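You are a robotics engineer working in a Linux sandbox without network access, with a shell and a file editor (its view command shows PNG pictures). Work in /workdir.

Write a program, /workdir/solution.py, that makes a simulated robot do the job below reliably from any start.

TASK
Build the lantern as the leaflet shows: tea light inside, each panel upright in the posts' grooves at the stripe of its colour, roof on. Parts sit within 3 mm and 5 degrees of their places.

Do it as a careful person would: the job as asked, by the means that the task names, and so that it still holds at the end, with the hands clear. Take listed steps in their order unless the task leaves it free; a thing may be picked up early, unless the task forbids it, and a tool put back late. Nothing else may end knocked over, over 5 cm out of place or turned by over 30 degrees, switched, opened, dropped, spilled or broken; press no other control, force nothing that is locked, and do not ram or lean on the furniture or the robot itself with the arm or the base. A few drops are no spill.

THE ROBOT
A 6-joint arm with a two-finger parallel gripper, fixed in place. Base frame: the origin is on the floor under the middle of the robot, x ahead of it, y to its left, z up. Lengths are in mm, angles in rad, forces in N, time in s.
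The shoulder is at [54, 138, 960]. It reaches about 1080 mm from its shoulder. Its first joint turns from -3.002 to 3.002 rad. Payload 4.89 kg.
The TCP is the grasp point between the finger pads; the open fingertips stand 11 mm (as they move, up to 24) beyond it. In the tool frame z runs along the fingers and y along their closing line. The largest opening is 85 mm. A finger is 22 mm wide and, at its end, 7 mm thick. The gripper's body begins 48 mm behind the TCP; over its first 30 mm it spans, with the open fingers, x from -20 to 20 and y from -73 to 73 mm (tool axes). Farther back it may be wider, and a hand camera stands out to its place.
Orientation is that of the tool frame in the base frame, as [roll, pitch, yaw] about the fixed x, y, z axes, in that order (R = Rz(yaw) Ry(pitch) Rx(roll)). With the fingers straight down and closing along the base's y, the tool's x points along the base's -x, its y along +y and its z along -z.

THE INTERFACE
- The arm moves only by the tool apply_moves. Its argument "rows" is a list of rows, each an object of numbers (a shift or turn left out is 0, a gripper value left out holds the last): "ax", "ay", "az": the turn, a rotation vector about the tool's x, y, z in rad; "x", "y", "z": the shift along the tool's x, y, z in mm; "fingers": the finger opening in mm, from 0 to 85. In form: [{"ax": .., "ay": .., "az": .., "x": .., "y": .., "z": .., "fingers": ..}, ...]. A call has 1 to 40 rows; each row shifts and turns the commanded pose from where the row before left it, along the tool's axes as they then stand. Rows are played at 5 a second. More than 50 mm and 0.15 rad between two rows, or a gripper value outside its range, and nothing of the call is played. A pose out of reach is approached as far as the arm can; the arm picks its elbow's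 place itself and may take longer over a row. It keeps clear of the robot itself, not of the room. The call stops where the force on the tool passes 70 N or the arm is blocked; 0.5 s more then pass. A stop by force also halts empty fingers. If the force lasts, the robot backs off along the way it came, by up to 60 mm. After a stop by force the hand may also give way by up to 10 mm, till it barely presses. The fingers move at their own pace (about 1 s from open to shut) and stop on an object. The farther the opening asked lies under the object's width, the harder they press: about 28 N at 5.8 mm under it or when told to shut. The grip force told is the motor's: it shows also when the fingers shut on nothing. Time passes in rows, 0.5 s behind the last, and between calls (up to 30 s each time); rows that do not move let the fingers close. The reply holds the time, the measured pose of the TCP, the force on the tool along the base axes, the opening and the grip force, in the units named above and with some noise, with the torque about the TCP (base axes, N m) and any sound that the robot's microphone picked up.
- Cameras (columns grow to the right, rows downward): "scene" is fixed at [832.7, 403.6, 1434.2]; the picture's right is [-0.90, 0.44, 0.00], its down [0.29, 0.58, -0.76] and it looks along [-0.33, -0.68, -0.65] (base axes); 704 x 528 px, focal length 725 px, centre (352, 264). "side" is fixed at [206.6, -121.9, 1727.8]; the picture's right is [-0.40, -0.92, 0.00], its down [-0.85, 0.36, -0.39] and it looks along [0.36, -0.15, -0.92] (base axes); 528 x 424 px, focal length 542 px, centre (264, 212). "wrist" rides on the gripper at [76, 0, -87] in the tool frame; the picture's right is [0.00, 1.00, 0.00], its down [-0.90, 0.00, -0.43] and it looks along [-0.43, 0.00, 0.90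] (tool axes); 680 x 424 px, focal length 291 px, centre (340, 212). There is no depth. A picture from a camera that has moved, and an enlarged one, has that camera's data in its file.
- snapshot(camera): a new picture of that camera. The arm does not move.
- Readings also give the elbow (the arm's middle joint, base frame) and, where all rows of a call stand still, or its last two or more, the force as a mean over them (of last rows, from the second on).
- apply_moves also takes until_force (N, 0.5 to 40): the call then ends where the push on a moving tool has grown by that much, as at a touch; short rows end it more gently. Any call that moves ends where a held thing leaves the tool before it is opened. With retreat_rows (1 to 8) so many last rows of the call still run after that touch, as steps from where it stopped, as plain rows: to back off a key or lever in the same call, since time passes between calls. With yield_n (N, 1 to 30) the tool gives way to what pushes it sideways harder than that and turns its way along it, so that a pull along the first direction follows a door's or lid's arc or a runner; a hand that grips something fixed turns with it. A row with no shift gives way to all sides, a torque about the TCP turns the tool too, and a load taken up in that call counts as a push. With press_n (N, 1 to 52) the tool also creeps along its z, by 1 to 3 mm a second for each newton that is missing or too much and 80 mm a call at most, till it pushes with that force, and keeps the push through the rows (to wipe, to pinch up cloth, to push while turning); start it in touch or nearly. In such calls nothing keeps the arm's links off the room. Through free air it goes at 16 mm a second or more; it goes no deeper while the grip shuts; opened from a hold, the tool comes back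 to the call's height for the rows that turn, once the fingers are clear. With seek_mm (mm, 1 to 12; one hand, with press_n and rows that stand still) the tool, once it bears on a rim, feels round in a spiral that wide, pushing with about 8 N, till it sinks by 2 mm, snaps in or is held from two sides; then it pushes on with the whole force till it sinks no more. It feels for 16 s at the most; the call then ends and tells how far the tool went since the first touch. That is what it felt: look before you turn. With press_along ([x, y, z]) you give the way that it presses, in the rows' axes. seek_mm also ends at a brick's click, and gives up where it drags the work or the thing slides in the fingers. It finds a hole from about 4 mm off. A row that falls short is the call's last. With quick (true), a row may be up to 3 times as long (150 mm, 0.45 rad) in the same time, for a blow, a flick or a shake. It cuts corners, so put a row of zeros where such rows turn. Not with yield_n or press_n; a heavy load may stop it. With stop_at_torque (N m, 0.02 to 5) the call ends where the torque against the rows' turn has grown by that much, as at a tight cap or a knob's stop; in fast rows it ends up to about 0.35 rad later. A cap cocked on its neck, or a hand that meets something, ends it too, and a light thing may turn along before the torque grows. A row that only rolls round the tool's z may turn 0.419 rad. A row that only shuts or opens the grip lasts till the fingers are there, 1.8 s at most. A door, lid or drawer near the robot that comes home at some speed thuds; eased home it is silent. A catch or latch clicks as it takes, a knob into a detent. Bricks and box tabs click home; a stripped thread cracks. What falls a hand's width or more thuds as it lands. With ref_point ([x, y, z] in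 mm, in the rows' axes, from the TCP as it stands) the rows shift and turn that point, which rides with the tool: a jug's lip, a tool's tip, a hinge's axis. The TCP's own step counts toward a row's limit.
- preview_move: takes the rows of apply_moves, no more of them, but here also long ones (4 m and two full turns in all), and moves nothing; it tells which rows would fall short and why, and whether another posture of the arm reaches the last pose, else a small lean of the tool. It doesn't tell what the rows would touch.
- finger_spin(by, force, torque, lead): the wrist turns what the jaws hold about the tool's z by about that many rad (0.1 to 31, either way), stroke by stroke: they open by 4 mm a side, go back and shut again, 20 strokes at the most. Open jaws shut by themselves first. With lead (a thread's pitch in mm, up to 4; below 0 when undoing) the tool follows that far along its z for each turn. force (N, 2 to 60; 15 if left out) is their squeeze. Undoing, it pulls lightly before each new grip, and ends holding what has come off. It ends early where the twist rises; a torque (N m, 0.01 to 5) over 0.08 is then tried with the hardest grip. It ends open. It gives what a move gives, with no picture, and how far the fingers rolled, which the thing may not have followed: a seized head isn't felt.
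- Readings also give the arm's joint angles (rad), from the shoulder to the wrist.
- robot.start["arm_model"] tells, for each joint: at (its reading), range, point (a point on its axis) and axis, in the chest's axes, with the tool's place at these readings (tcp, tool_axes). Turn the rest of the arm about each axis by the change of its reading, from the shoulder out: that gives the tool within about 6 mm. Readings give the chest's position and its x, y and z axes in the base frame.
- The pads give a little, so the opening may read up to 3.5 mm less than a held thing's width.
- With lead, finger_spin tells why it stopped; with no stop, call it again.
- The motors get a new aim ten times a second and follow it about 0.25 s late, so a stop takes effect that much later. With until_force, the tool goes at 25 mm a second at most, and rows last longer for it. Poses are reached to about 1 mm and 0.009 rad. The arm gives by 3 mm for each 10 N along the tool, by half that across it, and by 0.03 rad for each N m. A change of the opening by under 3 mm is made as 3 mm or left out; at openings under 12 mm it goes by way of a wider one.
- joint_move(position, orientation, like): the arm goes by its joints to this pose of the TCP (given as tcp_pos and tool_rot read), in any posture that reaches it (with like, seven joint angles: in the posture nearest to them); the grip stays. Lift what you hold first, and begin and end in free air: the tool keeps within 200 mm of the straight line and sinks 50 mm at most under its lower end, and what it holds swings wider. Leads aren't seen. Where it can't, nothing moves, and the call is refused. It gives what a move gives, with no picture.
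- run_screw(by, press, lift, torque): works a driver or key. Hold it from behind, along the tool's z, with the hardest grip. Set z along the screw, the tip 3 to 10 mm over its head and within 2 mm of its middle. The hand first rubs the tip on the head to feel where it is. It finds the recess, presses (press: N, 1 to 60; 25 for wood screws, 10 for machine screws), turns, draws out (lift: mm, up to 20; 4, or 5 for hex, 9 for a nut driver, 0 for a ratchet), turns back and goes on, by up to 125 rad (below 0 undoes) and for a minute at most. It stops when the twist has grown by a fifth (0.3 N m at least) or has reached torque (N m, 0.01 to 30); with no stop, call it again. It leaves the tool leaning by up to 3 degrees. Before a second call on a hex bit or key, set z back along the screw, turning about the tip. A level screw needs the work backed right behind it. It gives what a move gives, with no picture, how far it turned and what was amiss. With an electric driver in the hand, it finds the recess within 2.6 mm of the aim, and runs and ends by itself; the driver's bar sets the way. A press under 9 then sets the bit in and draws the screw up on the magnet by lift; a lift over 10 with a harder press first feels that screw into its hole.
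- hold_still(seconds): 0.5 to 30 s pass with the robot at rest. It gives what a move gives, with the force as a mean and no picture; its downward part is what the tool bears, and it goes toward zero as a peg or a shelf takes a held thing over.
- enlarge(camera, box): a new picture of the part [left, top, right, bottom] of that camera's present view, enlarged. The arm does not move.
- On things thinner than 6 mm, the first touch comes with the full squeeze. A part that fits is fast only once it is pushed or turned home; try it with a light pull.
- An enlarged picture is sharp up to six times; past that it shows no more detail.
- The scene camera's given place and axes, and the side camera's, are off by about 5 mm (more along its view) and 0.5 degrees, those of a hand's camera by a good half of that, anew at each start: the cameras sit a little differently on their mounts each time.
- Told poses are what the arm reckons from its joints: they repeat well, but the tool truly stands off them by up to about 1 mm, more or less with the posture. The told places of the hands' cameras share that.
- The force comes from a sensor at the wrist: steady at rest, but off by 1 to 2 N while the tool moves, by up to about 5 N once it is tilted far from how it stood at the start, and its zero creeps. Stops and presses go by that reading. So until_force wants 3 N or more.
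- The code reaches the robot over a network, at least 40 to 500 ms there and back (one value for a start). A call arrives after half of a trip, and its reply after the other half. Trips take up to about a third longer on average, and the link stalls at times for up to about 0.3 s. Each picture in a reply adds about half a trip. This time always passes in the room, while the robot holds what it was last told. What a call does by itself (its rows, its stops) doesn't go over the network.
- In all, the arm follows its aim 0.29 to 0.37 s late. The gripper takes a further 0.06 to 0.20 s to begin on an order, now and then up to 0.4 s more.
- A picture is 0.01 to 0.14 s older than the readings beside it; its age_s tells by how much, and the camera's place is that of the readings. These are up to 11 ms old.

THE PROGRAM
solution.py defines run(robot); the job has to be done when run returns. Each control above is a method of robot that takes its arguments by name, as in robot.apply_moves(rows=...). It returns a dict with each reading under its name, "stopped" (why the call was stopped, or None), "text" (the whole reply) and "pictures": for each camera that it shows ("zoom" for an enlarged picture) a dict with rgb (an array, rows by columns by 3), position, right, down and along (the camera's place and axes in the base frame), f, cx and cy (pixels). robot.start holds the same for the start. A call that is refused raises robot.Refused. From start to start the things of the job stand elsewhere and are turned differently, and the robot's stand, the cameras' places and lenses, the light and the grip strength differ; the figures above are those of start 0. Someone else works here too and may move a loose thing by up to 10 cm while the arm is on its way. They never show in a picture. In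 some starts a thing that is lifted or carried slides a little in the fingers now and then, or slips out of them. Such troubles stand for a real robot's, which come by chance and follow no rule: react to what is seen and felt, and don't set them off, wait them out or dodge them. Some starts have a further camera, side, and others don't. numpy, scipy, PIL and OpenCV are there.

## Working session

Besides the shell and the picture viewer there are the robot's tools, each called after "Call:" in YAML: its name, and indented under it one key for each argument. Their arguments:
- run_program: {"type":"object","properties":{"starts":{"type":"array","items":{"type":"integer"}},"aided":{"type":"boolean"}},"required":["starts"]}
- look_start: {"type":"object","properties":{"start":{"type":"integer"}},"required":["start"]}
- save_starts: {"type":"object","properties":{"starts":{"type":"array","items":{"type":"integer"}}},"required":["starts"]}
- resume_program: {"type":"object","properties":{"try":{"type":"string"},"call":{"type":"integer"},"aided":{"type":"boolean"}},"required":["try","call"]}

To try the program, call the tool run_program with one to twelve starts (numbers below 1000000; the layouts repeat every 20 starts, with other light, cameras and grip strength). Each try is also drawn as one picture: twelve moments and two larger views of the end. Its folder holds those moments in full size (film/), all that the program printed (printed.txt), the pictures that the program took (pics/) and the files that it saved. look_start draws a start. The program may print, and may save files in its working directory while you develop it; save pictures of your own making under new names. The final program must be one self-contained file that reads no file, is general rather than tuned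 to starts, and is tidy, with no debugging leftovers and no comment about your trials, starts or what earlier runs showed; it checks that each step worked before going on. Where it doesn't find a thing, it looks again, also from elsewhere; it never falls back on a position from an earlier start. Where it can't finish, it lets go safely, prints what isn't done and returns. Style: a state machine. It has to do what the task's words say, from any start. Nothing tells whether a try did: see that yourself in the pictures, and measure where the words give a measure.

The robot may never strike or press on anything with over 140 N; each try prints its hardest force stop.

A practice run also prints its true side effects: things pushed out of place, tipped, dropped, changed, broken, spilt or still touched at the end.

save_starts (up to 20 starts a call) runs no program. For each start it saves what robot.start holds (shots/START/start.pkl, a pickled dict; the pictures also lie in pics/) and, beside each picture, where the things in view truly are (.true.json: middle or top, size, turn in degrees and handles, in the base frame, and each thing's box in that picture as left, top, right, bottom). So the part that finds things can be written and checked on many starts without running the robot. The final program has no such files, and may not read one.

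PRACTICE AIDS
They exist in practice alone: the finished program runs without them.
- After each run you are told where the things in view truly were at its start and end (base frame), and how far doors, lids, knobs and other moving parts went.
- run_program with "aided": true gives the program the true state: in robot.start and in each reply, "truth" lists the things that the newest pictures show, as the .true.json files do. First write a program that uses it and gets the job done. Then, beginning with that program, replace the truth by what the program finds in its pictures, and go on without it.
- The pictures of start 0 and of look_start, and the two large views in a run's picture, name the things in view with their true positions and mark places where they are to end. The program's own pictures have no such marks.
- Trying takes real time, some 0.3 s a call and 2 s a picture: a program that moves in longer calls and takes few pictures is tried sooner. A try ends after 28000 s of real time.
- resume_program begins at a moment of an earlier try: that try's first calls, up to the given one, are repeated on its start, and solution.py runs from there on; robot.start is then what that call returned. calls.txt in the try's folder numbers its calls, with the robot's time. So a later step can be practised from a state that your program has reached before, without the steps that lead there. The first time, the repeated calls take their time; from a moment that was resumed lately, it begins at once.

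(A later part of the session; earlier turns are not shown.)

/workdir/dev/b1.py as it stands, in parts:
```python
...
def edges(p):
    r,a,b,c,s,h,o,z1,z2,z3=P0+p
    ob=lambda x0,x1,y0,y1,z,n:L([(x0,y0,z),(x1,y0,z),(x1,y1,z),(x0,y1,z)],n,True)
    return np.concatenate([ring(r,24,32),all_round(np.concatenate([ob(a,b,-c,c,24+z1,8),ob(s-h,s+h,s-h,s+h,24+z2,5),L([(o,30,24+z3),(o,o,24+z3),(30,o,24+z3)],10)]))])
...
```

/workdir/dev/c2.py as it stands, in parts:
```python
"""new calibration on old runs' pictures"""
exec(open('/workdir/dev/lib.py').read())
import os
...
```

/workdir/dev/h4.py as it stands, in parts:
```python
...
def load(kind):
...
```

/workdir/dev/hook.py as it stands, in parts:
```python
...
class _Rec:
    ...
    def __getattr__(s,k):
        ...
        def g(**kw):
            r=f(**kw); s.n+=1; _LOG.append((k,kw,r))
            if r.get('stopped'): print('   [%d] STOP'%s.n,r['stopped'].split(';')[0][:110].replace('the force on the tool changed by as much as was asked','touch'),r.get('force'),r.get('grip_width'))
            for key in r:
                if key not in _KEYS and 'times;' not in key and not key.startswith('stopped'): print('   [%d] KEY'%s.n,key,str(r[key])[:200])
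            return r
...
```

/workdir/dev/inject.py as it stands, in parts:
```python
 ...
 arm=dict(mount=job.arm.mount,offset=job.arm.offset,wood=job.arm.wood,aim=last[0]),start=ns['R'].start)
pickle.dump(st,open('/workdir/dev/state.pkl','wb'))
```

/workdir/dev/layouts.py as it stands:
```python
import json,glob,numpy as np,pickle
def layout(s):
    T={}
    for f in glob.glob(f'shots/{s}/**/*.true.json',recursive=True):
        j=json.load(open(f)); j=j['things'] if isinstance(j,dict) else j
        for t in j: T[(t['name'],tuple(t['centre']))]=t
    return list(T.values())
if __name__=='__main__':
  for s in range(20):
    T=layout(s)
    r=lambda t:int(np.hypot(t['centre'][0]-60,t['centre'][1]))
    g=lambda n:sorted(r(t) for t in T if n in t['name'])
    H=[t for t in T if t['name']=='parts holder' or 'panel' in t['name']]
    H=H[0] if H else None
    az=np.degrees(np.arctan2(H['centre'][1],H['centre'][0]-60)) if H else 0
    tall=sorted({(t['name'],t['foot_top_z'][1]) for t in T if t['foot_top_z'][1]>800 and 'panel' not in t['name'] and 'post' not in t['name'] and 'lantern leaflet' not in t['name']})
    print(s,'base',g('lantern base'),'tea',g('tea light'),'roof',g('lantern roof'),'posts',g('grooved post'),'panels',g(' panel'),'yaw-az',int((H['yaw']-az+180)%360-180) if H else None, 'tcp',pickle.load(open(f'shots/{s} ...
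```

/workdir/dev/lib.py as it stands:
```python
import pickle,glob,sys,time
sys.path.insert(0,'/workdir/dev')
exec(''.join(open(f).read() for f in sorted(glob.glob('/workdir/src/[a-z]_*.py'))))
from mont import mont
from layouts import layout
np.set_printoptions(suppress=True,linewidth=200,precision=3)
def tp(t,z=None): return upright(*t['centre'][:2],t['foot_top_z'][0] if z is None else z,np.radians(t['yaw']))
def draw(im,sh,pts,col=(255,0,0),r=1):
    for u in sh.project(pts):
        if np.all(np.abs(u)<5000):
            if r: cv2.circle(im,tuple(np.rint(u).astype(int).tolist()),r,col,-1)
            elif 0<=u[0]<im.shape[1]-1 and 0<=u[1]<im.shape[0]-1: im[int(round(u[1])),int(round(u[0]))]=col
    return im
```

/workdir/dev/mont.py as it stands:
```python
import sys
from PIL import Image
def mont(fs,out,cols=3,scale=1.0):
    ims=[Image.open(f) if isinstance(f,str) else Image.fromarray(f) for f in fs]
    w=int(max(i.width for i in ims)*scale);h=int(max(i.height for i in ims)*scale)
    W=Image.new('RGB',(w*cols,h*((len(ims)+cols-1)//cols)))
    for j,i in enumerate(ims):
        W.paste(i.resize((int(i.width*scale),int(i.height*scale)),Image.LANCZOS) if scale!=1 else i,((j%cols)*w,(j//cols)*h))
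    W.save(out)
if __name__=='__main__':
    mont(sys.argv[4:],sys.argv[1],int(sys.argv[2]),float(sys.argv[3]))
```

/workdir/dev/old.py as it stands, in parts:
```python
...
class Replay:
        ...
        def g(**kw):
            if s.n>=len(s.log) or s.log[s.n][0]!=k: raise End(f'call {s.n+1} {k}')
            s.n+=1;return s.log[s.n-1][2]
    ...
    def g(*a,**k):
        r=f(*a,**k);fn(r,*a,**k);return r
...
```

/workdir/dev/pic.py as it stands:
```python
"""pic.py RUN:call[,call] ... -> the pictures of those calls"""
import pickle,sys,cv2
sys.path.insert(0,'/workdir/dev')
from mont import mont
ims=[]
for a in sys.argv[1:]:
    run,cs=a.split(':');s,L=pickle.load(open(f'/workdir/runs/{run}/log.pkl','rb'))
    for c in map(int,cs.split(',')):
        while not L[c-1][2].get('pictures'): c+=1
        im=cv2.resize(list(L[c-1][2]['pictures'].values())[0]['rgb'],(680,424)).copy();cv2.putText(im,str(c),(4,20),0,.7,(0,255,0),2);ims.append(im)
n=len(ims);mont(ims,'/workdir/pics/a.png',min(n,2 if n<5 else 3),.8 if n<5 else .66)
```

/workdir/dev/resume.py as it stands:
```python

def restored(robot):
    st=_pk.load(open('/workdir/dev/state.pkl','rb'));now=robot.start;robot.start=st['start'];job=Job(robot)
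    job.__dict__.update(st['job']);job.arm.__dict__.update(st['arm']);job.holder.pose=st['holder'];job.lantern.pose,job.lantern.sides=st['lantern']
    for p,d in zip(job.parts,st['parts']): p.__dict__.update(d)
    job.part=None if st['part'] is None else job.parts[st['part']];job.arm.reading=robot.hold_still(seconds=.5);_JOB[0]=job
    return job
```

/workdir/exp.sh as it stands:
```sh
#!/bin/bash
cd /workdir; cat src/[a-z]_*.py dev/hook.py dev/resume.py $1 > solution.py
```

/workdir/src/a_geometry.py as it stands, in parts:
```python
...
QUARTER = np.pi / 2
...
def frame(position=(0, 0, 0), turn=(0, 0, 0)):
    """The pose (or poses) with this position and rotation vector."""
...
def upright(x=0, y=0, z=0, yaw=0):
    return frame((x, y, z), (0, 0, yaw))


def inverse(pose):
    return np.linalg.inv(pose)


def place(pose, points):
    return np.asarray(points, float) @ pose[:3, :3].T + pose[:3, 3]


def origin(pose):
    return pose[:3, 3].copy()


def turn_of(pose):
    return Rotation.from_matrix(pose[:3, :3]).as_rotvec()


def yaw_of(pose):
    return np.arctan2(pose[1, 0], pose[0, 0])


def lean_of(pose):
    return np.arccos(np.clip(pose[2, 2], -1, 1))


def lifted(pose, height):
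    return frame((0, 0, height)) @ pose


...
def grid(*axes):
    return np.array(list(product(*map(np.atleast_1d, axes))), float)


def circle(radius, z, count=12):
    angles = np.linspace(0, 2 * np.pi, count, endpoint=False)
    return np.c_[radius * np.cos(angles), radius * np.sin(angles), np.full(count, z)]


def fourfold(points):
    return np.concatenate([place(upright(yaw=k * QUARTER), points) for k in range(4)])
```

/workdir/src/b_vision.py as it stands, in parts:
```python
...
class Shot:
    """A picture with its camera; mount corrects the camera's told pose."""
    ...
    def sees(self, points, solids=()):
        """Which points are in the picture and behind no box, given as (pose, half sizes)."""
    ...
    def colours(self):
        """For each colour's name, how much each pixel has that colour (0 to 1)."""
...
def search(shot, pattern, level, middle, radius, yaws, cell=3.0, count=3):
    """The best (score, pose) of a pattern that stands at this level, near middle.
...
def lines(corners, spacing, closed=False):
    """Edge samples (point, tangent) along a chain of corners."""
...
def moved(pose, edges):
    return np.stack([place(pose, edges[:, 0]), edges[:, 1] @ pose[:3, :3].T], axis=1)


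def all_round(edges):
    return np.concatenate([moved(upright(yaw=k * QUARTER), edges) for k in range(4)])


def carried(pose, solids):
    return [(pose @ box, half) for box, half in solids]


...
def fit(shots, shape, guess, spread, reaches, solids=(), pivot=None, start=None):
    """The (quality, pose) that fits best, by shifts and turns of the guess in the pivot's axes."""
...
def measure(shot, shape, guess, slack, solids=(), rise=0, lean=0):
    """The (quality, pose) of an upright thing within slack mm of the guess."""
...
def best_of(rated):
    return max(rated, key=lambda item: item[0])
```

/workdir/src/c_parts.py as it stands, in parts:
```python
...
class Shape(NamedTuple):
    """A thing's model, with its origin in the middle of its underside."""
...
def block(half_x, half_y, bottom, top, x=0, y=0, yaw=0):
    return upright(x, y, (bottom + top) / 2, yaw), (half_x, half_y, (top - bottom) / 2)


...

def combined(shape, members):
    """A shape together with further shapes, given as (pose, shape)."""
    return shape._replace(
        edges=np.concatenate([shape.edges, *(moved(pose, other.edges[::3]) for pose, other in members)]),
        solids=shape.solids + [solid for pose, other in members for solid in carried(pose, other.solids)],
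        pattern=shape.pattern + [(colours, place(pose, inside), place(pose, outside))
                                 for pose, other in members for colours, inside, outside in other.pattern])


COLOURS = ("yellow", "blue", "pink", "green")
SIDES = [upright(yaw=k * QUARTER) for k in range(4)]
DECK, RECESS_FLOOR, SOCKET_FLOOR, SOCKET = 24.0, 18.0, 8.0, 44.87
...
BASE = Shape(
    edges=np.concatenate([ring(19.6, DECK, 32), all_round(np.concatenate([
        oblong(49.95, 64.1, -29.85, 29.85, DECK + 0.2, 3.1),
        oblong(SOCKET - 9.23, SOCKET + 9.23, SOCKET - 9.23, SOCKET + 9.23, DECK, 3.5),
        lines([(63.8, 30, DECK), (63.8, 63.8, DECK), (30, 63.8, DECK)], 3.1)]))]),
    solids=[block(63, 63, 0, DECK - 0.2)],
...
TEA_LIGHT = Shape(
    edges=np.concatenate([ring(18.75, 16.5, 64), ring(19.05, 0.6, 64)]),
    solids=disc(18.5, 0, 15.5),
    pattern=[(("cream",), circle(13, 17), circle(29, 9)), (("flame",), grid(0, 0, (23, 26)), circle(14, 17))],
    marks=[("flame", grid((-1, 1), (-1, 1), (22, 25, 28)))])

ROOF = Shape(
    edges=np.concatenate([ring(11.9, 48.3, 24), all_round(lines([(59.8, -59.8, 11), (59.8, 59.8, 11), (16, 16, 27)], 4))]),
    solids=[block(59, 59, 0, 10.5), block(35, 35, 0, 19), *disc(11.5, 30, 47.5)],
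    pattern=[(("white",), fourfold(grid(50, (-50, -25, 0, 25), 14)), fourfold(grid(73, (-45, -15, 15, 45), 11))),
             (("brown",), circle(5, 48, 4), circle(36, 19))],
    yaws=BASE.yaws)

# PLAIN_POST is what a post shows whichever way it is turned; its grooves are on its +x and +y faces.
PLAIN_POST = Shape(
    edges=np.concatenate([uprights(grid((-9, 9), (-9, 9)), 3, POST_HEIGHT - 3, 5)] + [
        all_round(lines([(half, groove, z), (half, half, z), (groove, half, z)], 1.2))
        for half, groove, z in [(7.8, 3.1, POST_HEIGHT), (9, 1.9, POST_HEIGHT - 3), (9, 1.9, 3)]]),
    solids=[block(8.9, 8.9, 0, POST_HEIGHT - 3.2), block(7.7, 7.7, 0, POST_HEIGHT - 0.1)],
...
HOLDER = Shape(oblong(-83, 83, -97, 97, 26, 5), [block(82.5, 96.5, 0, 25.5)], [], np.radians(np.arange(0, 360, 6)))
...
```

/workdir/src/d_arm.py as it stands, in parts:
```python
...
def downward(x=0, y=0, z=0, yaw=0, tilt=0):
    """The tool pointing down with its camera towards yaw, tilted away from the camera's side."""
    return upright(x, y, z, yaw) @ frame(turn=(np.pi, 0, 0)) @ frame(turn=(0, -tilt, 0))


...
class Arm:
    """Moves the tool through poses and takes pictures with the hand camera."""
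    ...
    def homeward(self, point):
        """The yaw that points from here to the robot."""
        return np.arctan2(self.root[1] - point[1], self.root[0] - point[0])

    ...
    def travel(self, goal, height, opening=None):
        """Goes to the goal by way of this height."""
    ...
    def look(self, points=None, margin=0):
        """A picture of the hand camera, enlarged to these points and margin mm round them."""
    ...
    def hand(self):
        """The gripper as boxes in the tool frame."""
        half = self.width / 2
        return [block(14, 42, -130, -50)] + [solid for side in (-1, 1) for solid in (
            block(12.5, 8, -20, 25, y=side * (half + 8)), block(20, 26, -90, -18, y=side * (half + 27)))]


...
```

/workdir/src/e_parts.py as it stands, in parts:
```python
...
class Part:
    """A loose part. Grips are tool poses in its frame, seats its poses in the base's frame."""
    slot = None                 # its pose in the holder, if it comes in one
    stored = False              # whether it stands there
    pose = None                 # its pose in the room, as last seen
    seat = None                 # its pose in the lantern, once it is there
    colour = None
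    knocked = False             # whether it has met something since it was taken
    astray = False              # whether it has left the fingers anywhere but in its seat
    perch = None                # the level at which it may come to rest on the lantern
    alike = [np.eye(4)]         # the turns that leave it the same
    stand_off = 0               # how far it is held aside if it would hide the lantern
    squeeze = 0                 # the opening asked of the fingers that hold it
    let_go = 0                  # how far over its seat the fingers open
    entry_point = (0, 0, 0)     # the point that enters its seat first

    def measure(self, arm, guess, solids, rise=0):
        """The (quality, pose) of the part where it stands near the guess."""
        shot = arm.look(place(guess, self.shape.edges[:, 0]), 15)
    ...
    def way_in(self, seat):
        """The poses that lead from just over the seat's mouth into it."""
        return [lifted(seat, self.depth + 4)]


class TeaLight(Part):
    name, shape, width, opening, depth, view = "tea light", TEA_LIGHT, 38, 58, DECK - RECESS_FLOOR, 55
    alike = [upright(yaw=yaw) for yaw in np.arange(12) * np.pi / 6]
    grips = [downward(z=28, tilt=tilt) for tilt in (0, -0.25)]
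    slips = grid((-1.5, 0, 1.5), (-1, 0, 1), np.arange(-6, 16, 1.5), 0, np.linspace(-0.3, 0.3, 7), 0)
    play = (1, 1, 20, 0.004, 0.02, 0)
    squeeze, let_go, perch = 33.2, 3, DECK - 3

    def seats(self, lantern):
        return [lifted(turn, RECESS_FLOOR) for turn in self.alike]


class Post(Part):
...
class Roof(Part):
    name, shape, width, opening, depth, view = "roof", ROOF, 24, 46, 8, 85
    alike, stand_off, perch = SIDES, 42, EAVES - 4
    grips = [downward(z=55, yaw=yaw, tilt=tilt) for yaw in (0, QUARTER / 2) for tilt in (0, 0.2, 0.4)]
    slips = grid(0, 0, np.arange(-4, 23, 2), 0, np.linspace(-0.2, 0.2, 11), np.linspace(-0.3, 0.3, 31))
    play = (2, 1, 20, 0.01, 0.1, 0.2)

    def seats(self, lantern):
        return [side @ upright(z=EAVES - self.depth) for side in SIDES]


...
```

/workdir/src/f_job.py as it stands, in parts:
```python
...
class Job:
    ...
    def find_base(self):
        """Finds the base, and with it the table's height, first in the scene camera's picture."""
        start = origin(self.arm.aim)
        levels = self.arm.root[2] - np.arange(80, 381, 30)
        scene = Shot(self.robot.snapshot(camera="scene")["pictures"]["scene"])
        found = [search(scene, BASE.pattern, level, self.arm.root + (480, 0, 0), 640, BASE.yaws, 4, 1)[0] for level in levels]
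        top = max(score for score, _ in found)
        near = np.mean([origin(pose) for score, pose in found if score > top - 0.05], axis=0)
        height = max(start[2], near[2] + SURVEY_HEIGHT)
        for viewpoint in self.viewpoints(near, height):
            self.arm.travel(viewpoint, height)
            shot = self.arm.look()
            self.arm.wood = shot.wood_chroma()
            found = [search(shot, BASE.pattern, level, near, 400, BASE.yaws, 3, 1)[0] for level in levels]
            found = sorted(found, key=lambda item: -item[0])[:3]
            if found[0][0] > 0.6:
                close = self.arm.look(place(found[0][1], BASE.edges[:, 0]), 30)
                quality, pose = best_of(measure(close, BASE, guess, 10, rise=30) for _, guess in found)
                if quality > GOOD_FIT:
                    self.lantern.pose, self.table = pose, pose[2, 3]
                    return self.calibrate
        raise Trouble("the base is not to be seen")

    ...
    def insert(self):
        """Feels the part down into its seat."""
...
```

Call:
resume_program:
  try: "runs/032_start60"
  call: 225

```text
start 60: the program ran to its end; ended at 499 s after 36 calls; force stops 0; side effects: none; picture: runs/033_start60/film.png
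truly, at the start (base frame, mm): lantern base middle [486.0, -215.0, 747.0], turned 130.0 degrees; grooved post middle [638.0, -16.0, 806.0], turned -106.0 degrees; grooved post middle [734.0, -44.0, 806.0], turned -106.0 degrees; grooved post middle [686.0, -30.0, 806.0], turned 74.0 degrees; grooved post middle [782.0, -57.0, 806.0], turned -16.0 degrees; heart panel middle [664.0, -117.0, 798.0], turned -106.0 degrees; tree panel middle [741.0, -139.0, 798.0], turned -106.0 degrees; star panel middle [626.0, -106.0, 798.0], turned -106.0 degrees; house panel middle [703.0, -128.0, 798.0], turned -106.0 degrees; battery tea light middle [574.0, -347.0, 753.0], turned 91.0 degrees; lantern roof middle [456.0, -518.0, 761.0], turned 99.0 degrees; pincushion top middle [742.0, 85.0, 754.0], turned 45.0 degrees; china thimble middle [799.0, 141.0, 747.0], turned -135.0 degrees
truly, at the end (base frame, mm): lantern base middle [485.0, -215.0, 747.0], turned 130.0 degrees; grooved post middle [549.0, -221.0, 806.0], turned 130.0 degrees; grooved post middle [491.0, -152.0, 806.0], turned -140.0 degrees; grooved post middle [479.0, -279.0, 806.0], turned 40.0 degrees; grooved post middle [422.0, -209.0, 806.0], turned -50.0 degrees; heart panel middle [520.0, -186.0, 814.0], turned -50.0 degrees; tree panel middle [457.0, -180.0, 814.0], turned 40.0 degrees; star panel middle [451.0, -244.0, 814.0], turned -50.0 degrees; house panel middle [514.0, -249.0, 814.0], turned 40.0 degrees; battery tea light middle [486.0, -215.0, 771.0], turned 102.0 degrees; lantern roof middle [486.0, -215.0, 887.0], turned 130.0 degrees; parts holder middle [693.0, -95.0, 748.0], turned -106.0 degrees
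The lantern is built.
```

Call:
resume_program:
  try: "runs/032_start60"
  call: 225

```text
start 60: the program ran to its end; ended at 740 s after 244 calls; force stops 0; side effects: none; picture: runs/034_start60/film.png
truly, at the start (base frame, mm): lantern base middle [486.0, -215.0, 747.0], turned 130.0 degrees; grooved post middle [638.0, -16.0, 806.0], turned -106.0 degrees; grooved post middle [734.0, -44.0, 806.0], turned -106.0 degrees; grooved post middle [686.0, -30.0, 806.0], turned 74.0 degrees; grooved post middle [782.0, -57.0, 806.0], turned -16.0 degrees; heart panel middle [664.0, -117.0, 798.0], turned -106.0 degrees; tree panel middle [741.0, -139.0, 798.0], turned -106.0 degrees; star panel middle [626.0, -106.0, 798.0], turned -106.0 degrees; house panel middle [703.0, -128.0, 798.0], turned -106.0 degrees; battery tea light middle [574.0, -347.0, 753.0], turned 91.0 degrees; lantern roof middle [456.0, -518.0, 761.0], turned 99.0 degrees; pincushion top middle [742.0, 85.0, 754.0], turned 45.0 degrees; china thimble middle [799.0, 141.0, 747.0], turned -135.0 degrees
truly, at the end (base frame, mm): lantern base middle [485.0, -215.0, 747.0], turned 130.0 degrees; grooved post middle [549.0, -221.0, 806.0], turned 130.0 degrees; grooved post middle [491.0, -151.0, 806.0], turned -140.0 degrees; grooved post middle [479.0, -278.0, 806.0], turned 39.0 degrees; grooved post middle [422.0, -209.0, 806.0], turned -50.0 degrees; heart panel middle [520.0, -186.0, 814.0], turned -50.0 degrees; tree panel middle [456.0, -180.0, 814.0], turned 40.0 degrees; star panel middle [450.0, -243.0, 814.0], turned -50.0 degrees; house panel middle [514.0, -249.0, 814.0], turned 40.0 degrees; battery tea light middle [485.0, -215.0, 771.0], turned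 102.0 degrees; lantern roof middle [640.0, -412.0, 762.0], turned -81.0 degrees
Not done: roof.
```

Call:
resume_program:
  try: "runs/032_start60"
  call: 225

```text
start 60: the program ran to its end; ended at 771 s after 271 calls; force stops 0; side effects: none; picture: runs/035_start60/film.png
truly, at the start (base frame, mm): lantern base middle [486.0, -215.0, 747.0], turned 130.0 degrees; grooved post middle [638.0, -16.0, 806.0], turned -106.0 degrees; grooved post middle [734.0, -44.0, 806.0], turned -106.0 degrees; grooved post middle [686.0, -30.0, 806.0], turned 74.0 degrees; grooved post middle [782.0, -57.0, 806.0], turned -16.0 degrees; heart panel middle [664.0, -117.0, 798.0], turned -106.0 degrees; tree panel middle [741.0, -139.0, 798.0], turned -106.0 degrees; star panel middle [626.0, -106.0, 798.0], turned -106.0 degrees; house panel middle [703.0, -128.0, 798.0], turned -106.0 degrees; battery tea light middle [574.0, -347.0, 753.0], turned 91.0 degrees; lantern roof middle [456.0, -518.0, 761.0], turned 99.0 degrees; pincushion top middle [742.0, 85.0, 754.0], turned 45.0 degrees; china thimble middle [799.0, 141.0, 747.0], turned -135.0 degrees
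truly, at the end (base frame, mm): lantern base middle [485.0, -215.0, 747.0], turned 130.0 degrees; grooved post middle [549.0, -221.0, 806.0], turned 130.0 degrees; grooved post middle [491.0, -152.0, 806.0], turned -140.0 degrees; grooved post middle [480.0, -278.0, 806.0], turned 40.0 degrees; grooved post middle [422.0, -209.0, 806.0], turned -50.0 degrees; heart panel middle [520.0, -186.0, 814.0], turned -50.0 degrees; tree panel middle [457.0, -180.0, 814.0], turned 40.0 degrees; star panel middle [451.0, -244.0, 814.0], turned -50.0 degrees; house panel middle [515.0, -249.0, 814.0], turned 39.0 degrees; battery tea light middle [486.0, -215.0, 771.0], turned 102.0 degrees; lantern roof middle [501.0, -351.0, 773.0], turned 116.0 degrees
Not done: roof.
```

Call:
resume_program:
  try: "runs/032_start60"
  call: 225

```text
start 60: the program ran to its end; ended at 443 s after 2 calls; force stops 0; side effects: none; picture: runs/036_start60/film.png
truly, at the start (base frame, mm): lantern base middle [486.0, -215.0, 747.0], turned 130.0 degrees; grooved post middle [638.0, -16.0, 806.0], turned -106.0 degrees; grooved post middle [734.0, -44.0, 806.0], turned -106.0 degrees; grooved post middle [686.0, -30.0, 806.0], turned 74.0 degrees; grooved post middle [782.0, -57.0, 806.0], turned -16.0 degrees; heart panel middle [664.0, -117.0, 798.0], turned -106.0 degrees; tree panel middle [741.0, -139.0, 798.0], turned -106.0 degrees; star panel middle [626.0, -106.0, 798.0], turned -106.0 degrees; house panel middle [703.0, -128.0, 798.0], turned -106.0 degrees; battery tea light middle [574.0, -347.0, 753.0], turned 91.0 degrees; lantern roof middle [456.0, -518.0, 761.0], turned 99.0 degrees; pincushion top middle [742.0, 85.0, 754.0], turned 45.0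 degrees; china thimble middle [799.0, 141.0, 747.0], turned -135.0 degrees
truly, at the end (base frame, mm): lantern base middle [485.0, -215.0, 747.0], turned 130.0 degrees; grooved post middle [549.0, -221.0, 806.0], turned 130.0 degrees; grooved post middle [491.0, -151.0, 806.0], turned -140.0 degrees; grooved post middle [479.0, -279.0, 806.0], turned 40.0 degrees; grooved post middle [422.0, -209.0, 806.0], turned -49.0 degrees; heart panel middle [520.0, -186.0, 814.0], turned -50.0 degrees; tree panel middle [456.0, -180.0, 814.0], turned 40.0 degrees; star panel middle [451.0, -244.0, 814.0], turned -50.0 degrees; house panel middle [514.0, -250.0, 814.0], turned 40.0 degrees; battery tea light middle [486.0, -215.0, 771.0], turned 102.0 degrees; lantern roof middle [456.0, -518.0, 761.0], turned 96.0 degrees; teal short strip middle [310.0, -602.0, 744.0], turned -136.0 degrees; pink long strip middle [256.0, -571.0, 744.0], turned -134.0 degrees; pink short strip middle [315.0, -682.0, 744.0], turned -138.0 degrees; white square middle [256.0, -656.0, 744.0], turned -138.0 degrees; lantern leaflet middle [756.0, -540.0, 868.0], turned -141.0 degrees
```

```bash
cd /workdir && cat runs/033_start60/out.txt | head -60; for r in 034 035 036; do echo == $r; head -12 runs/${r}_start60/out.txt; done; cat dev/todo.txt; ls runs/034_start60/film; python3 - <<'EOF'
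import sys,cv2,glob
sys.path.insert(0,'dev')
from mont import mont
ims=[]
for r in ('034','035'):
    im=cv2.imread(f'runs/{r}_start60/film.png')[600:,:,::-1];ims.append(im)
mont(ims,'pics/a.png',1,1)
EOF
```

```text
   DROPPED 0.0 8 [266. 226. 187. 148. 110.  73.  41.] 28.4
   w 0.0 27.0
 450.0 recover roof
 452.3 inspect roof
   #8 check 0.23 [-3.9 -1.2  3.5] [ -5. -25. -21.]
   #10 check 0.23 [-9.2  2.   2.2] [-56.  22.  64.]
   #12 check 0.28 [-7.  -2.6  0.7] [ -5.   5. -51.]
inspect: the roof does not sit in its place
 459.3 recover roof
 459.3 approach roof
   FOUND roof 0.71 [ 513. -249.  868.] 40
   #19 part 0.99 [-0.2 -1.3 -4.4] [-15. -57.   9.]
 469.2 grasp roof
   w 24.1 36.7
 480.2 withdraw roof
 480.2 carry roof
 482.1 lower roof
   #26 held 0.85 [-0.5  0.1 -0.2] [-2.  6.  1.] 
   L 0.81 [ 1.  -0.6] 2
 487.4 enter roof
   slide 0.86 -0.0 
 489.9 insert roof
   [32] STOP stopped in row 4: touch [-0.1, 0.6, -0.5] 24.1
   in [-0.3 -0.3  0.6] [-2.  3.  2.] [-0.1, 0.6, -0.5]
 492.0 release roof
 493.8 inspect roof
   #35 check 0.99 [ 0.2 -0.2  0.7] [-2. -1.  0.]
 496.0 choose roof
 496.0 finish 
The lantern is built.
== 034
   DROPPED 45.0 5 [266. 226. 187. 148. 110.  73.  41.] 28.4
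   w 0.0 27.8
 449.0 recover roof
 451.3 inspect roof
   #8 check 0.28 [-10.5  10.6  -0.9] [-25.  -3. 113.]
   #10 check 0.4 [8.6 6.  0.4] [-6.  1. -2.]
   #12 check 0.31 [ 8.6 -5.4  4. ] [ 20. -17.  -6.]
inspect: the roof does not sit in its place
 458.2 recover roof
 458.2 approach roof
approach: the roof is not to be seen
 504.9 recover roof
== 035
   [3] KEY heard thud
   DROPPED 70.0 4 [266. 226. 187. 148. 110.  73.  41.] 28.4
   w 0.0 27.0
 448.9 recover roof
 451.3 inspect roof
   #8 check 0.25 [-6.8 -8.3  0.4] [-9.  6. 18.]
   #10 check 0.38 [8.6 6.2 0.5] [-3.  9.  1.]
   #12 check 0.35 [ 8.7 -4.6  0.2] [ 31. -23.  -1.]
inspect: the roof does not sit in its place
 458.2 recover roof
 458.2 approach roof
approach: the roof is not to be seen
== 036
   [2] STOP stopped in row 5: the held thing left the tool [0.3, 0.4, -0.7] 0.0
   [2] KEY heard thud
Traceback (most recent call last):
  File "solution.py", line 1373, in run
    try: _run(_Rec(robot))
         ~~~~^^^^^^^^^^^^^
  File "solution.py", line 1389, in _run
    arm.move(job.raised(arm.aim,level));goal=job.raised(over,level);start=origin(arm.aim)
    ~~~~~~~~^^^^^^^^^^^^^^^^^^^^^^^^^^^
  File "solution.py", line 653, in move
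    raise Trouble(f"the arm did not get there ({self.reading['stopped']})")
<run_path>.Trouble: the arm did not get there (stopped in row 5: the held thing left the tool; the commanded pose is now the measured one)
12000_437s.png
01_462s.png
02_486s.png
03_512s.png
04_539s.png
05_568s.png
06_600s.png
07_632s.png
08_665s.png
09_701s.png
10_740s.png
11_740s.png
```

View /workdir/pics/a.png

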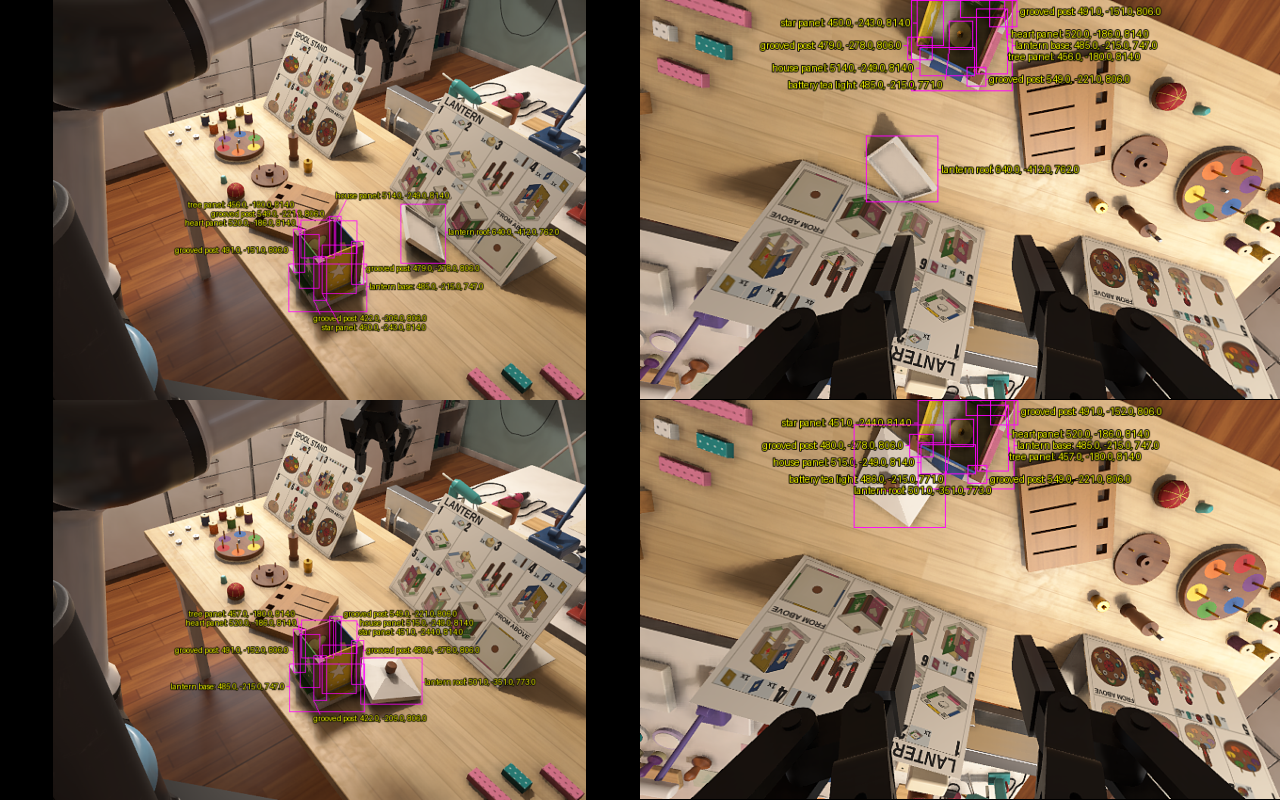

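```bash
cd /workdir && sed -n '224,240p' runs/034_start60/calls.txt; head -3 runs/034_start60/calls.txt; cat > dev/e4.py <<'EOF'
def _run(robot):
    job=restored(robot);arm=job.arm;arm.aim=arm.pose;p=np.array([640,-412,762.])
    box=p+grid((-60,60),(-60,60),(-25,50))
    for yaw,back in ((0,40),(0.8,40),(-0.8,60)):
        arm.travel(downward(*p[:2],735+230,arm.homeward(p)+yaw)@frame((back,0,0)),735+250,46);arm.look(box,10)
    print('ok')
EOF
./exp.sh dev/e4.py
```

```text
224 437.1 s apply_moves
225 439.2 s apply_moves
226 440.7 s hold_still
227 442.9 s apply_moves
228 445.6 s apply_moves
229 447.1 s apply_moves
230 449.0 s apply_moves
231 451.3 s apply_moves
232 453.1 s apply_moves
233 453.6 s enlarge
234 455.6 s apply_moves
235 456.1 s enlarge
236 458.2 s apply_moves
237 458.8 s enlarge
238 461.6 s apply_moves
239 462.1 s snapshot
240 462.9 s enlarge
1 0.3 s snapshot
2 6.9 s apply_moves
3 7.4 s snapshot
```

Call:
resume_program:
  try: "runs/034_start60"
  call: 239

```text
start 60: the program ran to its end; ended at 477 s after 7 calls; force stops 0; side effects: none; picture: runs/037_start60/film.png
truly, at the start (base frame, mm): lantern base middle [486.0, -215.0, 747.0], turned 130.0 degrees; grooved post middle [638.0, -16.0, 806.0], turned -106.0 degrees; grooved post middle [734.0, -44.0, 806.0], turned -106.0 degrees; grooved post middle [686.0, -30.0, 806.0], turned 74.0 degrees; grooved post middle [782.0, -57.0, 806.0], turned -16.0 degrees; heart panel middle [664.0, -117.0, 798.0], turned -106.0 degrees; tree panel middle [741.0, -139.0, 798.0], turned -106.0 degrees; star panel middle [626.0, -106.0, 798.0], turned -106.0 degrees; house panel middle [703.0, -128.0, 798.0], turned -106.0 degrees; battery tea light middle [574.0, -347.0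, 753.0], turned 91.0 degrees; lantern roof middle [456.0, -518.0, 761.0], turned 99.0 degrees; pincushion top middle [742.0, 85.0, 754.0], turned 45.0 degrees; china thimble middle [799.0, 141.0, 747.0], turned -135.0 degrees
truly, at the end (base frame, mm): lantern base middle [485.0, -215.0, 747.0], turned 130.0 degrees; grooved post middle [549.0, -221.0, 806.0], turned 130.0 degrees; grooved post middle [491.0, -151.0, 806.0], turned -140.0 degrees; grooved post middle [479.0, -278.0, 806.0], turned 40.0 degrees; grooved post middle [422.0, -209.0, 806.0], turned -50.0 degrees; heart panel middle [520.0, -186.0, 814.0], turned -50.0 degrees; tree panel middle [456.0, -180.0, 814.0], turned 40.0 degrees; star panel middle [450.0, -243.0, 814.0], turned -50.0 degrees; house panel middle [515.0, -249.0, 814.0], turned 39.0 degrees; battery tea light middle [486.0, -215.0, 771.0], turned 102.0 degrees; lantern roof middle [599.0, -397.0, 761.0], turned -37.0 degrees; lantern leaflet middle [756.0, -540.0, 868.0], turned -141.0 degrees; parts holder middle [693.0, -95.0, 748.0], turned -106.0 degrees; brass thumb nut middle [902.0, -88.0, 758.0], turned -135.0 degrees
ok
```

```bash
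cd /workdir && python3 dev/pic.py 037_start60:3,5,7 034_start60:14
```

```text
(no output)
```

View /workdir/pics/a.png

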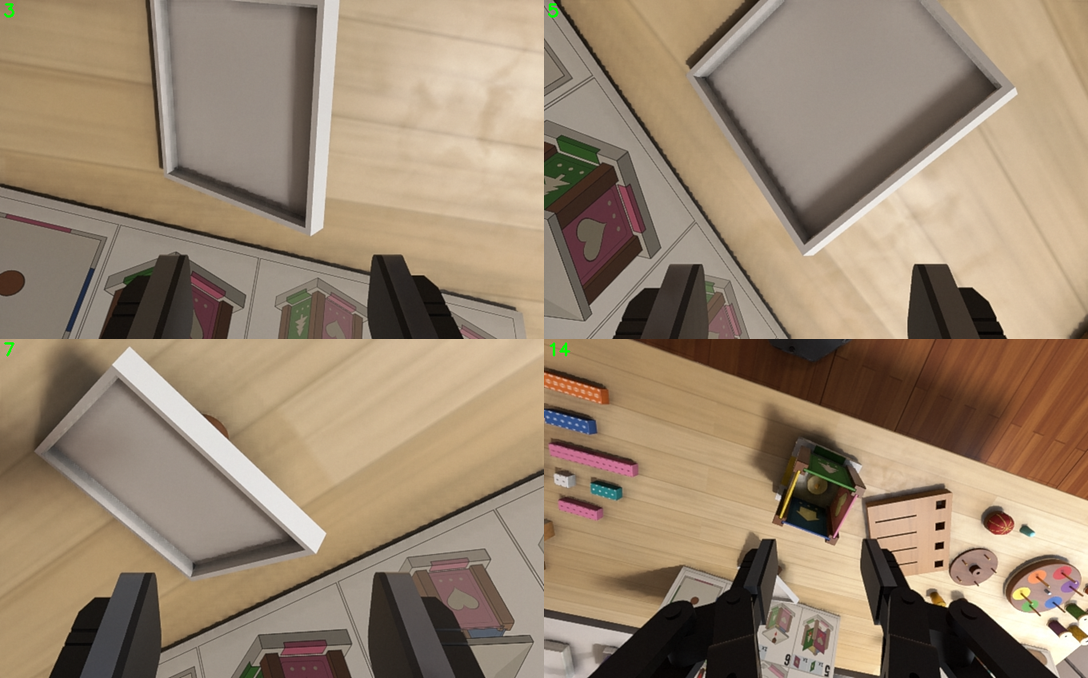

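```bash
cd /workdir && cat > dev/u1.py <<'EOF'
exec(open('/workdir/dev/lib.py').read())
st=pickle.load(open('dev/state.pkl','rb'));mount=st['arm']['mount'];wood=st['arm']['wood'];table=st['job']['table']
arm=Arm(type('R',(),{'start':st['start']}));arm.reading={'grip_width':46}
_,log=pickle.load(open('runs/037_start60/log.pkl','rb'))
def mk(p):
    s=Shot(p,mount,wood);s.tool=s.told@inverse(arm.lens);s.covers=carried(s.tool,arm.hand());return s
shots=[mk(r['pictures']['zoom']) for k,kw,r in log if k=='enlarge']
a=np.radians(142.1);rest=frame((0,47,0),(a,0,0))@frame((0,59.8,-11))
def shape(inner,depth):
    e=all_round(np.concatenate([lines([(h,-h,z),(h,h,z)],4) for h,z in [(59.8,0),(59.8,11),(inner,0),(inner,depth)]]))
    sol=[block(59.4,59.4,depth+.3,10.7)]+[block((59.8-inner)/2-.3,59.4,.3,10.7,*place(s,((59.8+inner)/2,0,0))[:2],yaw_of(s)) for s in SIDES]
    pat=[(('white',),place(rest,fourfold(grid(40,(-40,0),depth))),place(rest,fourfold(grid(75,(-45,-15,15,45),5))))]
    return Shape(moved(rest,e),carried(rest,sol),pat,HOLDER.yaws)
S=shape(55,8)
f=search(shots[1],S.pattern,table,(600,-400),100,S.yaws,3,1)[0];print(f[0],origin(f[1]),np.degrees(yaw_of(f[1])))
q,p=measure(shots[1],S,f[1],24);print(q,origin(p),np.degrees(yaw_of(p)))
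for inner in (54.5,55,55.5,56,56.5):
    print(inner,[round(fit(shots,shape(inner,d),p,(2,2,1,.02,.02,.02),(2,1.5,1,.7,.5,.4))[0],2) for d in (7,8,9)])
q,p=fit(shots,S,p,(2,2,1,.02,.02,.02),(2,1.5,1,.7,.5,.4));print(origin(p),turn_of(upright(yaw=-yaw_of(p))@p))
ims=[]
for sh in shots:
    pts=place(p,S.edges[:,0]);ims.append(draw(sh.rgb.astype(np.uint8),sh,pts[sh.sees(pts,carried(p,S.solids))]))
ims.append(np.repeat((255*shots[1].colours['white']).astype(np.uint8)[...,None],3,2))
mont(ims,'pics/a.png',2,.8)
EOF
python3 dev/u1.py
```

```text
0.9106079936027527 [ 603.    -403.     735.542] 89.99999999999999
0.1162079510703364 [ 625.912 -400.433  735.542] 99.77566581681924
54.5 [0.12, 0.12, 0.12]
55 [0.12, 0.13, 0.13]
55.5 [0.12, 0.12, 0.11]
56 [0.11, 0.1, 0.11]
56.5 [0.11, 0.11, 0.12]
[ 625.034 -400.106  735.738] [-0.001 -0.008 -0.   ]
```

View /workdir/pics/a.png

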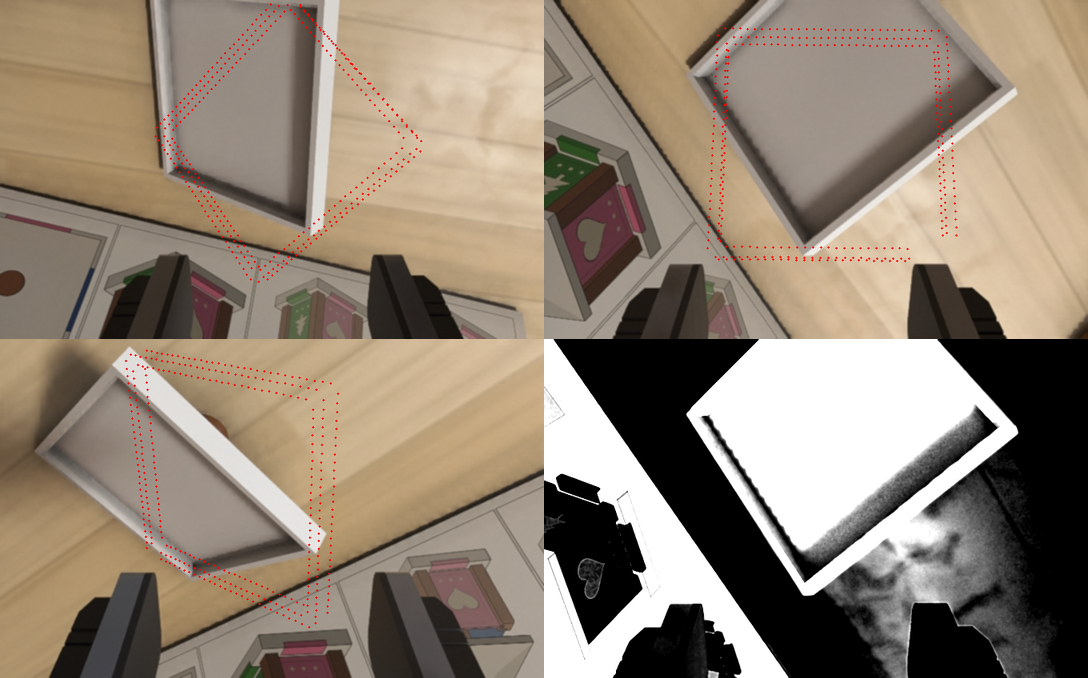

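```bash
cd /workdir && python3 dev/pic.py 029_start33:2,4,6,8 028_start33:44 035_start60:14
```

```text
(no output)
```

View /workdir/pics/a.png

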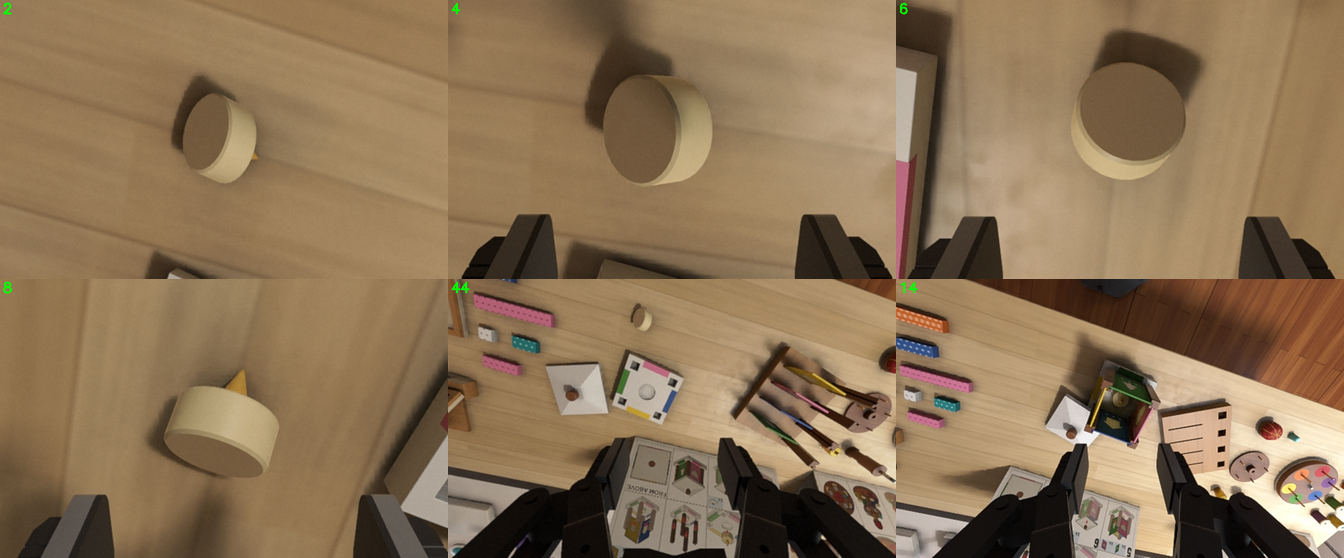

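```bash
cd /workdir && mkdir -p bak/src032 && cp src/*.py bak/src032/ && python3 - <<'EOF'
p='src/c_parts.py';s=open(p).read()
old=s[s.index('def combined'):s.index('COLOURS = ')]
new='''def posed(pose, shape):
    """The shape of a thing that lies at this pose."""
    return shape._replace(
        edges=moved(pose, shape.edges), solids=carried(pose, shape.solids),
        pattern=[(colours, place(pose, inside), place(pose, outside)) for colours, inside, outside in shape.pattern],
        marks=[(colour, place(pose, points)) for colour, points in shape.marks])


def combined(shape, members):
    """A shape together with further shapes, given as (pose, shape)."""
    others = [posed(*member) for member in members]
    return shape._replace(
        edges=np.concatenate([shape.edges, *(other.edges[::3] for other in others)]),
        solids=sum((other.solids for other in others), shape.solids),
        pattern=sum((other.pattern for other in others), shape.pattern))


'''
s=s.replace(old,new)
s=s.replace('''(22, 25, 28)))])
''','''(22, 25, 28)))])
BAND = circle(19, 0, 24)[4:9] + grid(0, 0, (5, 11))[:, None]
TEA_LIGHT_SIDE = TEA_LIGHT._replace(
    pattern=[(("cream",), BAND.reshape(-1, 3), grid((-29, 29), 0, (0, 8, 16)))],
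    marks=[("cream", BAND.reshape(-1, 3))])
''')
s=s.replace('''    yaws=BASE.yaws)
''','''    yaws=BASE.yaws)
ROOF_UNDERSIDE = Shape(
    edges=all_round(np.concatenate([lines([(half, -half, z), (half, half, z)], 4)
                                    for half, z in [(59.8, 0), (59.8, 11), (55, 0), (55, 8)]])),
    solids=[block(59.4, 59.4, 8.3, 10.7)] + [carried(side, [block(2.1, 59.4, 0.3, 10.7, 57.4)])[0] for side in SIDES],
    pattern=[(("white",), fourfold(grid(48, (-48, -24, 0, 24), 6)), fourfold(grid(71, (-45, -15, 15, 45), 6)))])
''')
open(p,'w').write(s)

p='src/e_parts.py';s=open(p).read()
s=s.replace('''    seat = None                 # its pose in the lantern, once it is there
''','''    home = None                 # its pose in the room when it was first taken
    seat = None                 # its pose in the lantern, once it is there
''')
s=s.replace('''    alike = [np.eye(4)]  ''','''    falls = []                  # the (angle, shape) with which it may lie on the table after a fall
    radius = rim = overlap = 0  # its half width, its edge's height, and how far a finger reaches past that edge
    alike = [np.eye(4)]  ''')
s=s.replace('''        return [lifted(seat, self.depth + 4)]
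''','''        return [lifted(seat, self.depth + 4)]

    def tipped(self, angle):
        """The part's pose once it has rolled up to this angle, over an edge that ends on the x axis."""
        if angle < QUARTER:
            return frame((0, self.rim, 0), (angle, 0, 0)) @ upright(y=self.radius)
        return frame(turn=(angle, 0, 0)) @ upright(y=self.radius, z=-self.rim)

    def fallen(self):
        """For each way to lie after a fall, the shape that then shows and the part's pose in it."""
        for angle, shape in self.falls:
            middle = place(self.tipped(angle), shape.pattern[0][1].mean(0))
            pose = upright(y=-middle[1]) @ self.tipped(angle)
            yield posed(pose, shape)._replace(yaws=np.radians(np.arange(0, 360, 30))), pose
''')
s=s.replace('''    squeeze, let_go, perch = 33.2, 3, DECK - 3
''','''    squeeze, let_go, perch = 33.2, 3, DECK - 3
    falls = [(2.34, TEA_LIGHT_SIDE), (QUARTER, TEA_LIGHT_SIDE)]
    radius, rim, overlap = 18.8, 16.5, 7
''')
s=s.replace('''    play = (2, 1, 20, 0.01, 0.1, 0.2)
''','''    play = (2, 1, 20, 0.01, 0.1, 0.2)
    falls = [(2.48, ROOF_UNDERSIDE), (0.2, ROOF), (0.4, ROOF)]
    radius, rim, overlap = 59.8, 11, 20
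''')
open(p,'w').write(s)
EOF
cat > dev/u2.py <<'EOF'
exec(open('/workdir/dev/lib.py').read())
exec(open('/workdir/dev/old.py').read())
def setup(run,upto):
    J=old(run,None,upto)['J'];return J.arm.mount,J.arm.wood,J.table,J.robot.start
def shots_of(run,cal,kind,width):
    mount,wood,table,start=cal;arm=Arm(type('R',(),{'start':start}));arm.reading={'grip_width':width}
    out=[]
    for i,(k,kw,r) in enumerate(pickle.load(open(f'runs/{run}/log.pkl','rb'))[1]):
        if k==kind and kw['camera']=='wrist':
            s=Shot(list(r['pictures'].values())[0],mount,wood);s.tool=s.told@inverse(arm.lens);s.covers=carried(s.tool,arm.hand());s.n=i+1;out.append(s)
    return out
def ov(sh,S,p):
    pts=place(p,S.edges[:,0]);return draw(sh.rgb.astype(np.uint8),sh,pts[sh.sees(pts,carried(p,S.solids))])
if __name__=='__main__':
  ims=[]
  for run,crun,part,near,w in [('037_start60','032_start60',Roof(),(600,-400),46),('029_start33','028_start33',TeaLight(),(507,-318),58)]:
    cal=setup(crun,24);shots=shots_of(run,cal,'enlarge',w)
    for sh in shots:
        res=[]
        for S,rest in part.fallen():
            t=time.time();sc,g=search(sh,S.pattern,cal[2],near,100,S.yaws,3,1)[0]
            q,p=best_of(measure(sh,S,g@upright(yaw=y),24 if w==46 else 12,rise=4,lean=.05) for y in S.yaws)
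            print(run,sh.n,'%.2f'%sc,origin(g)[:2],round(np.degrees(yaw_of(g))),'q%.2f'%q,origin(p).round(1),round(np.degrees(yaw_of(p))),'lean %.2f %.2f'%(lean_of(p),lean_of(p@rest)),'%.1fs'%(time.time()-t));res.append((q,S,p))
        q,S,p=best_of(res);ims.append(ov(sh,S,p))
  mont(ims[:3]+ims[4:],'pics/a.png',3,.6)
EOF
python3 dev/u2.py
```

```text
037_start60 3 0.78 [ 603. -415.] 150 q0.57 [ 593.2 -407.7  736.2] 143 lean 0.01 2.48 3.0s
037_start60 3 0.45 [ 699. -496.] 60 q0.61 [ 715.5 -513.6  734.6] 122 lean 0.01 0.21 2.8s
037_start60 3 0.43 [ 693. -478.] 0 q0.43 [ 681.1 -482.4  734.9] -47 lean 0.01 0.41 2.8s
037_start60 5 0.69 [ 594. -400.] -60 q0.65 [ 593.  -406.9  736.1] 143 lean 0.02 2.46 3.3s
037_start60 5 0.40 [ 606. -397.] 60 q0.35 [ 601.7 -405.2  733.3] 57 lean 0.08 0.13 2.0s
037_start60 5 0.58 [ 651. -496.] 0 q0.32 [ 658.3 -486.3  735.1] 44 lean 0.03 0.43 2.1s
037_start60 7 0.75 [ 600. -409.] 150 q0.66 [ 589.8 -403.2  739.9] 143 lean 0.01 2.47 3.1s
037_start60 7 0.52 [ 669. -499.] -90 q0.59 [ 703.4 -507.6  734.9] 37 lean 0.04 0.22 2.0s
037_start60 7 0.47 [ 648. -484.] 60 q0.39 [ 642.8 -486.7  735.9] 21 lean 0.01 0.40 2.0s
029_start33 2 1.00 [ 507. -312.] 120 q0.85 [ 510.8 -315.   737.3] 126 lean 0.02 2.34 2.2s
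029_start33 2 1.00 [ 507. -312.] 120 q0.38 [ 497.8 -312.4  735.1] -156 lean 0.01 1.58 2.2s
029_start33 4 1.00 [ 507. -312.] 120 q0.91 [ 510.8 -314.5  735.7] 128 lean 0.04 2.34 2.3s
029_start33 4 1.00 [ 507. -312.] 120 q0.29 [ 502.4 -304.6  735.1] -32 lean 0.02 1.55 1.9s
029_start33 6 0.99 [ 510. -315.] 120 q0.96 [ 511.4 -314.5  735.4] 129 lean 0.06 2.33 1.9s
029_start33 6 0.85 [ 510. -318.] 120 q0.30 [ 514.2 -322.2  735.5] -137 lean 0.03 1.54 1.9s
029_start33 8 1.00 [ 504. -309.] 0 q0.79 [ 510.8 -313.8  736.8] 125 lean 0.00 2.34 2.0s
029_start33 8 1.00 [ 510. -312.] 90 q0.39 [ 497.9 -310.5  735.3] 31 lean 0.00 1.57 1.9s
```

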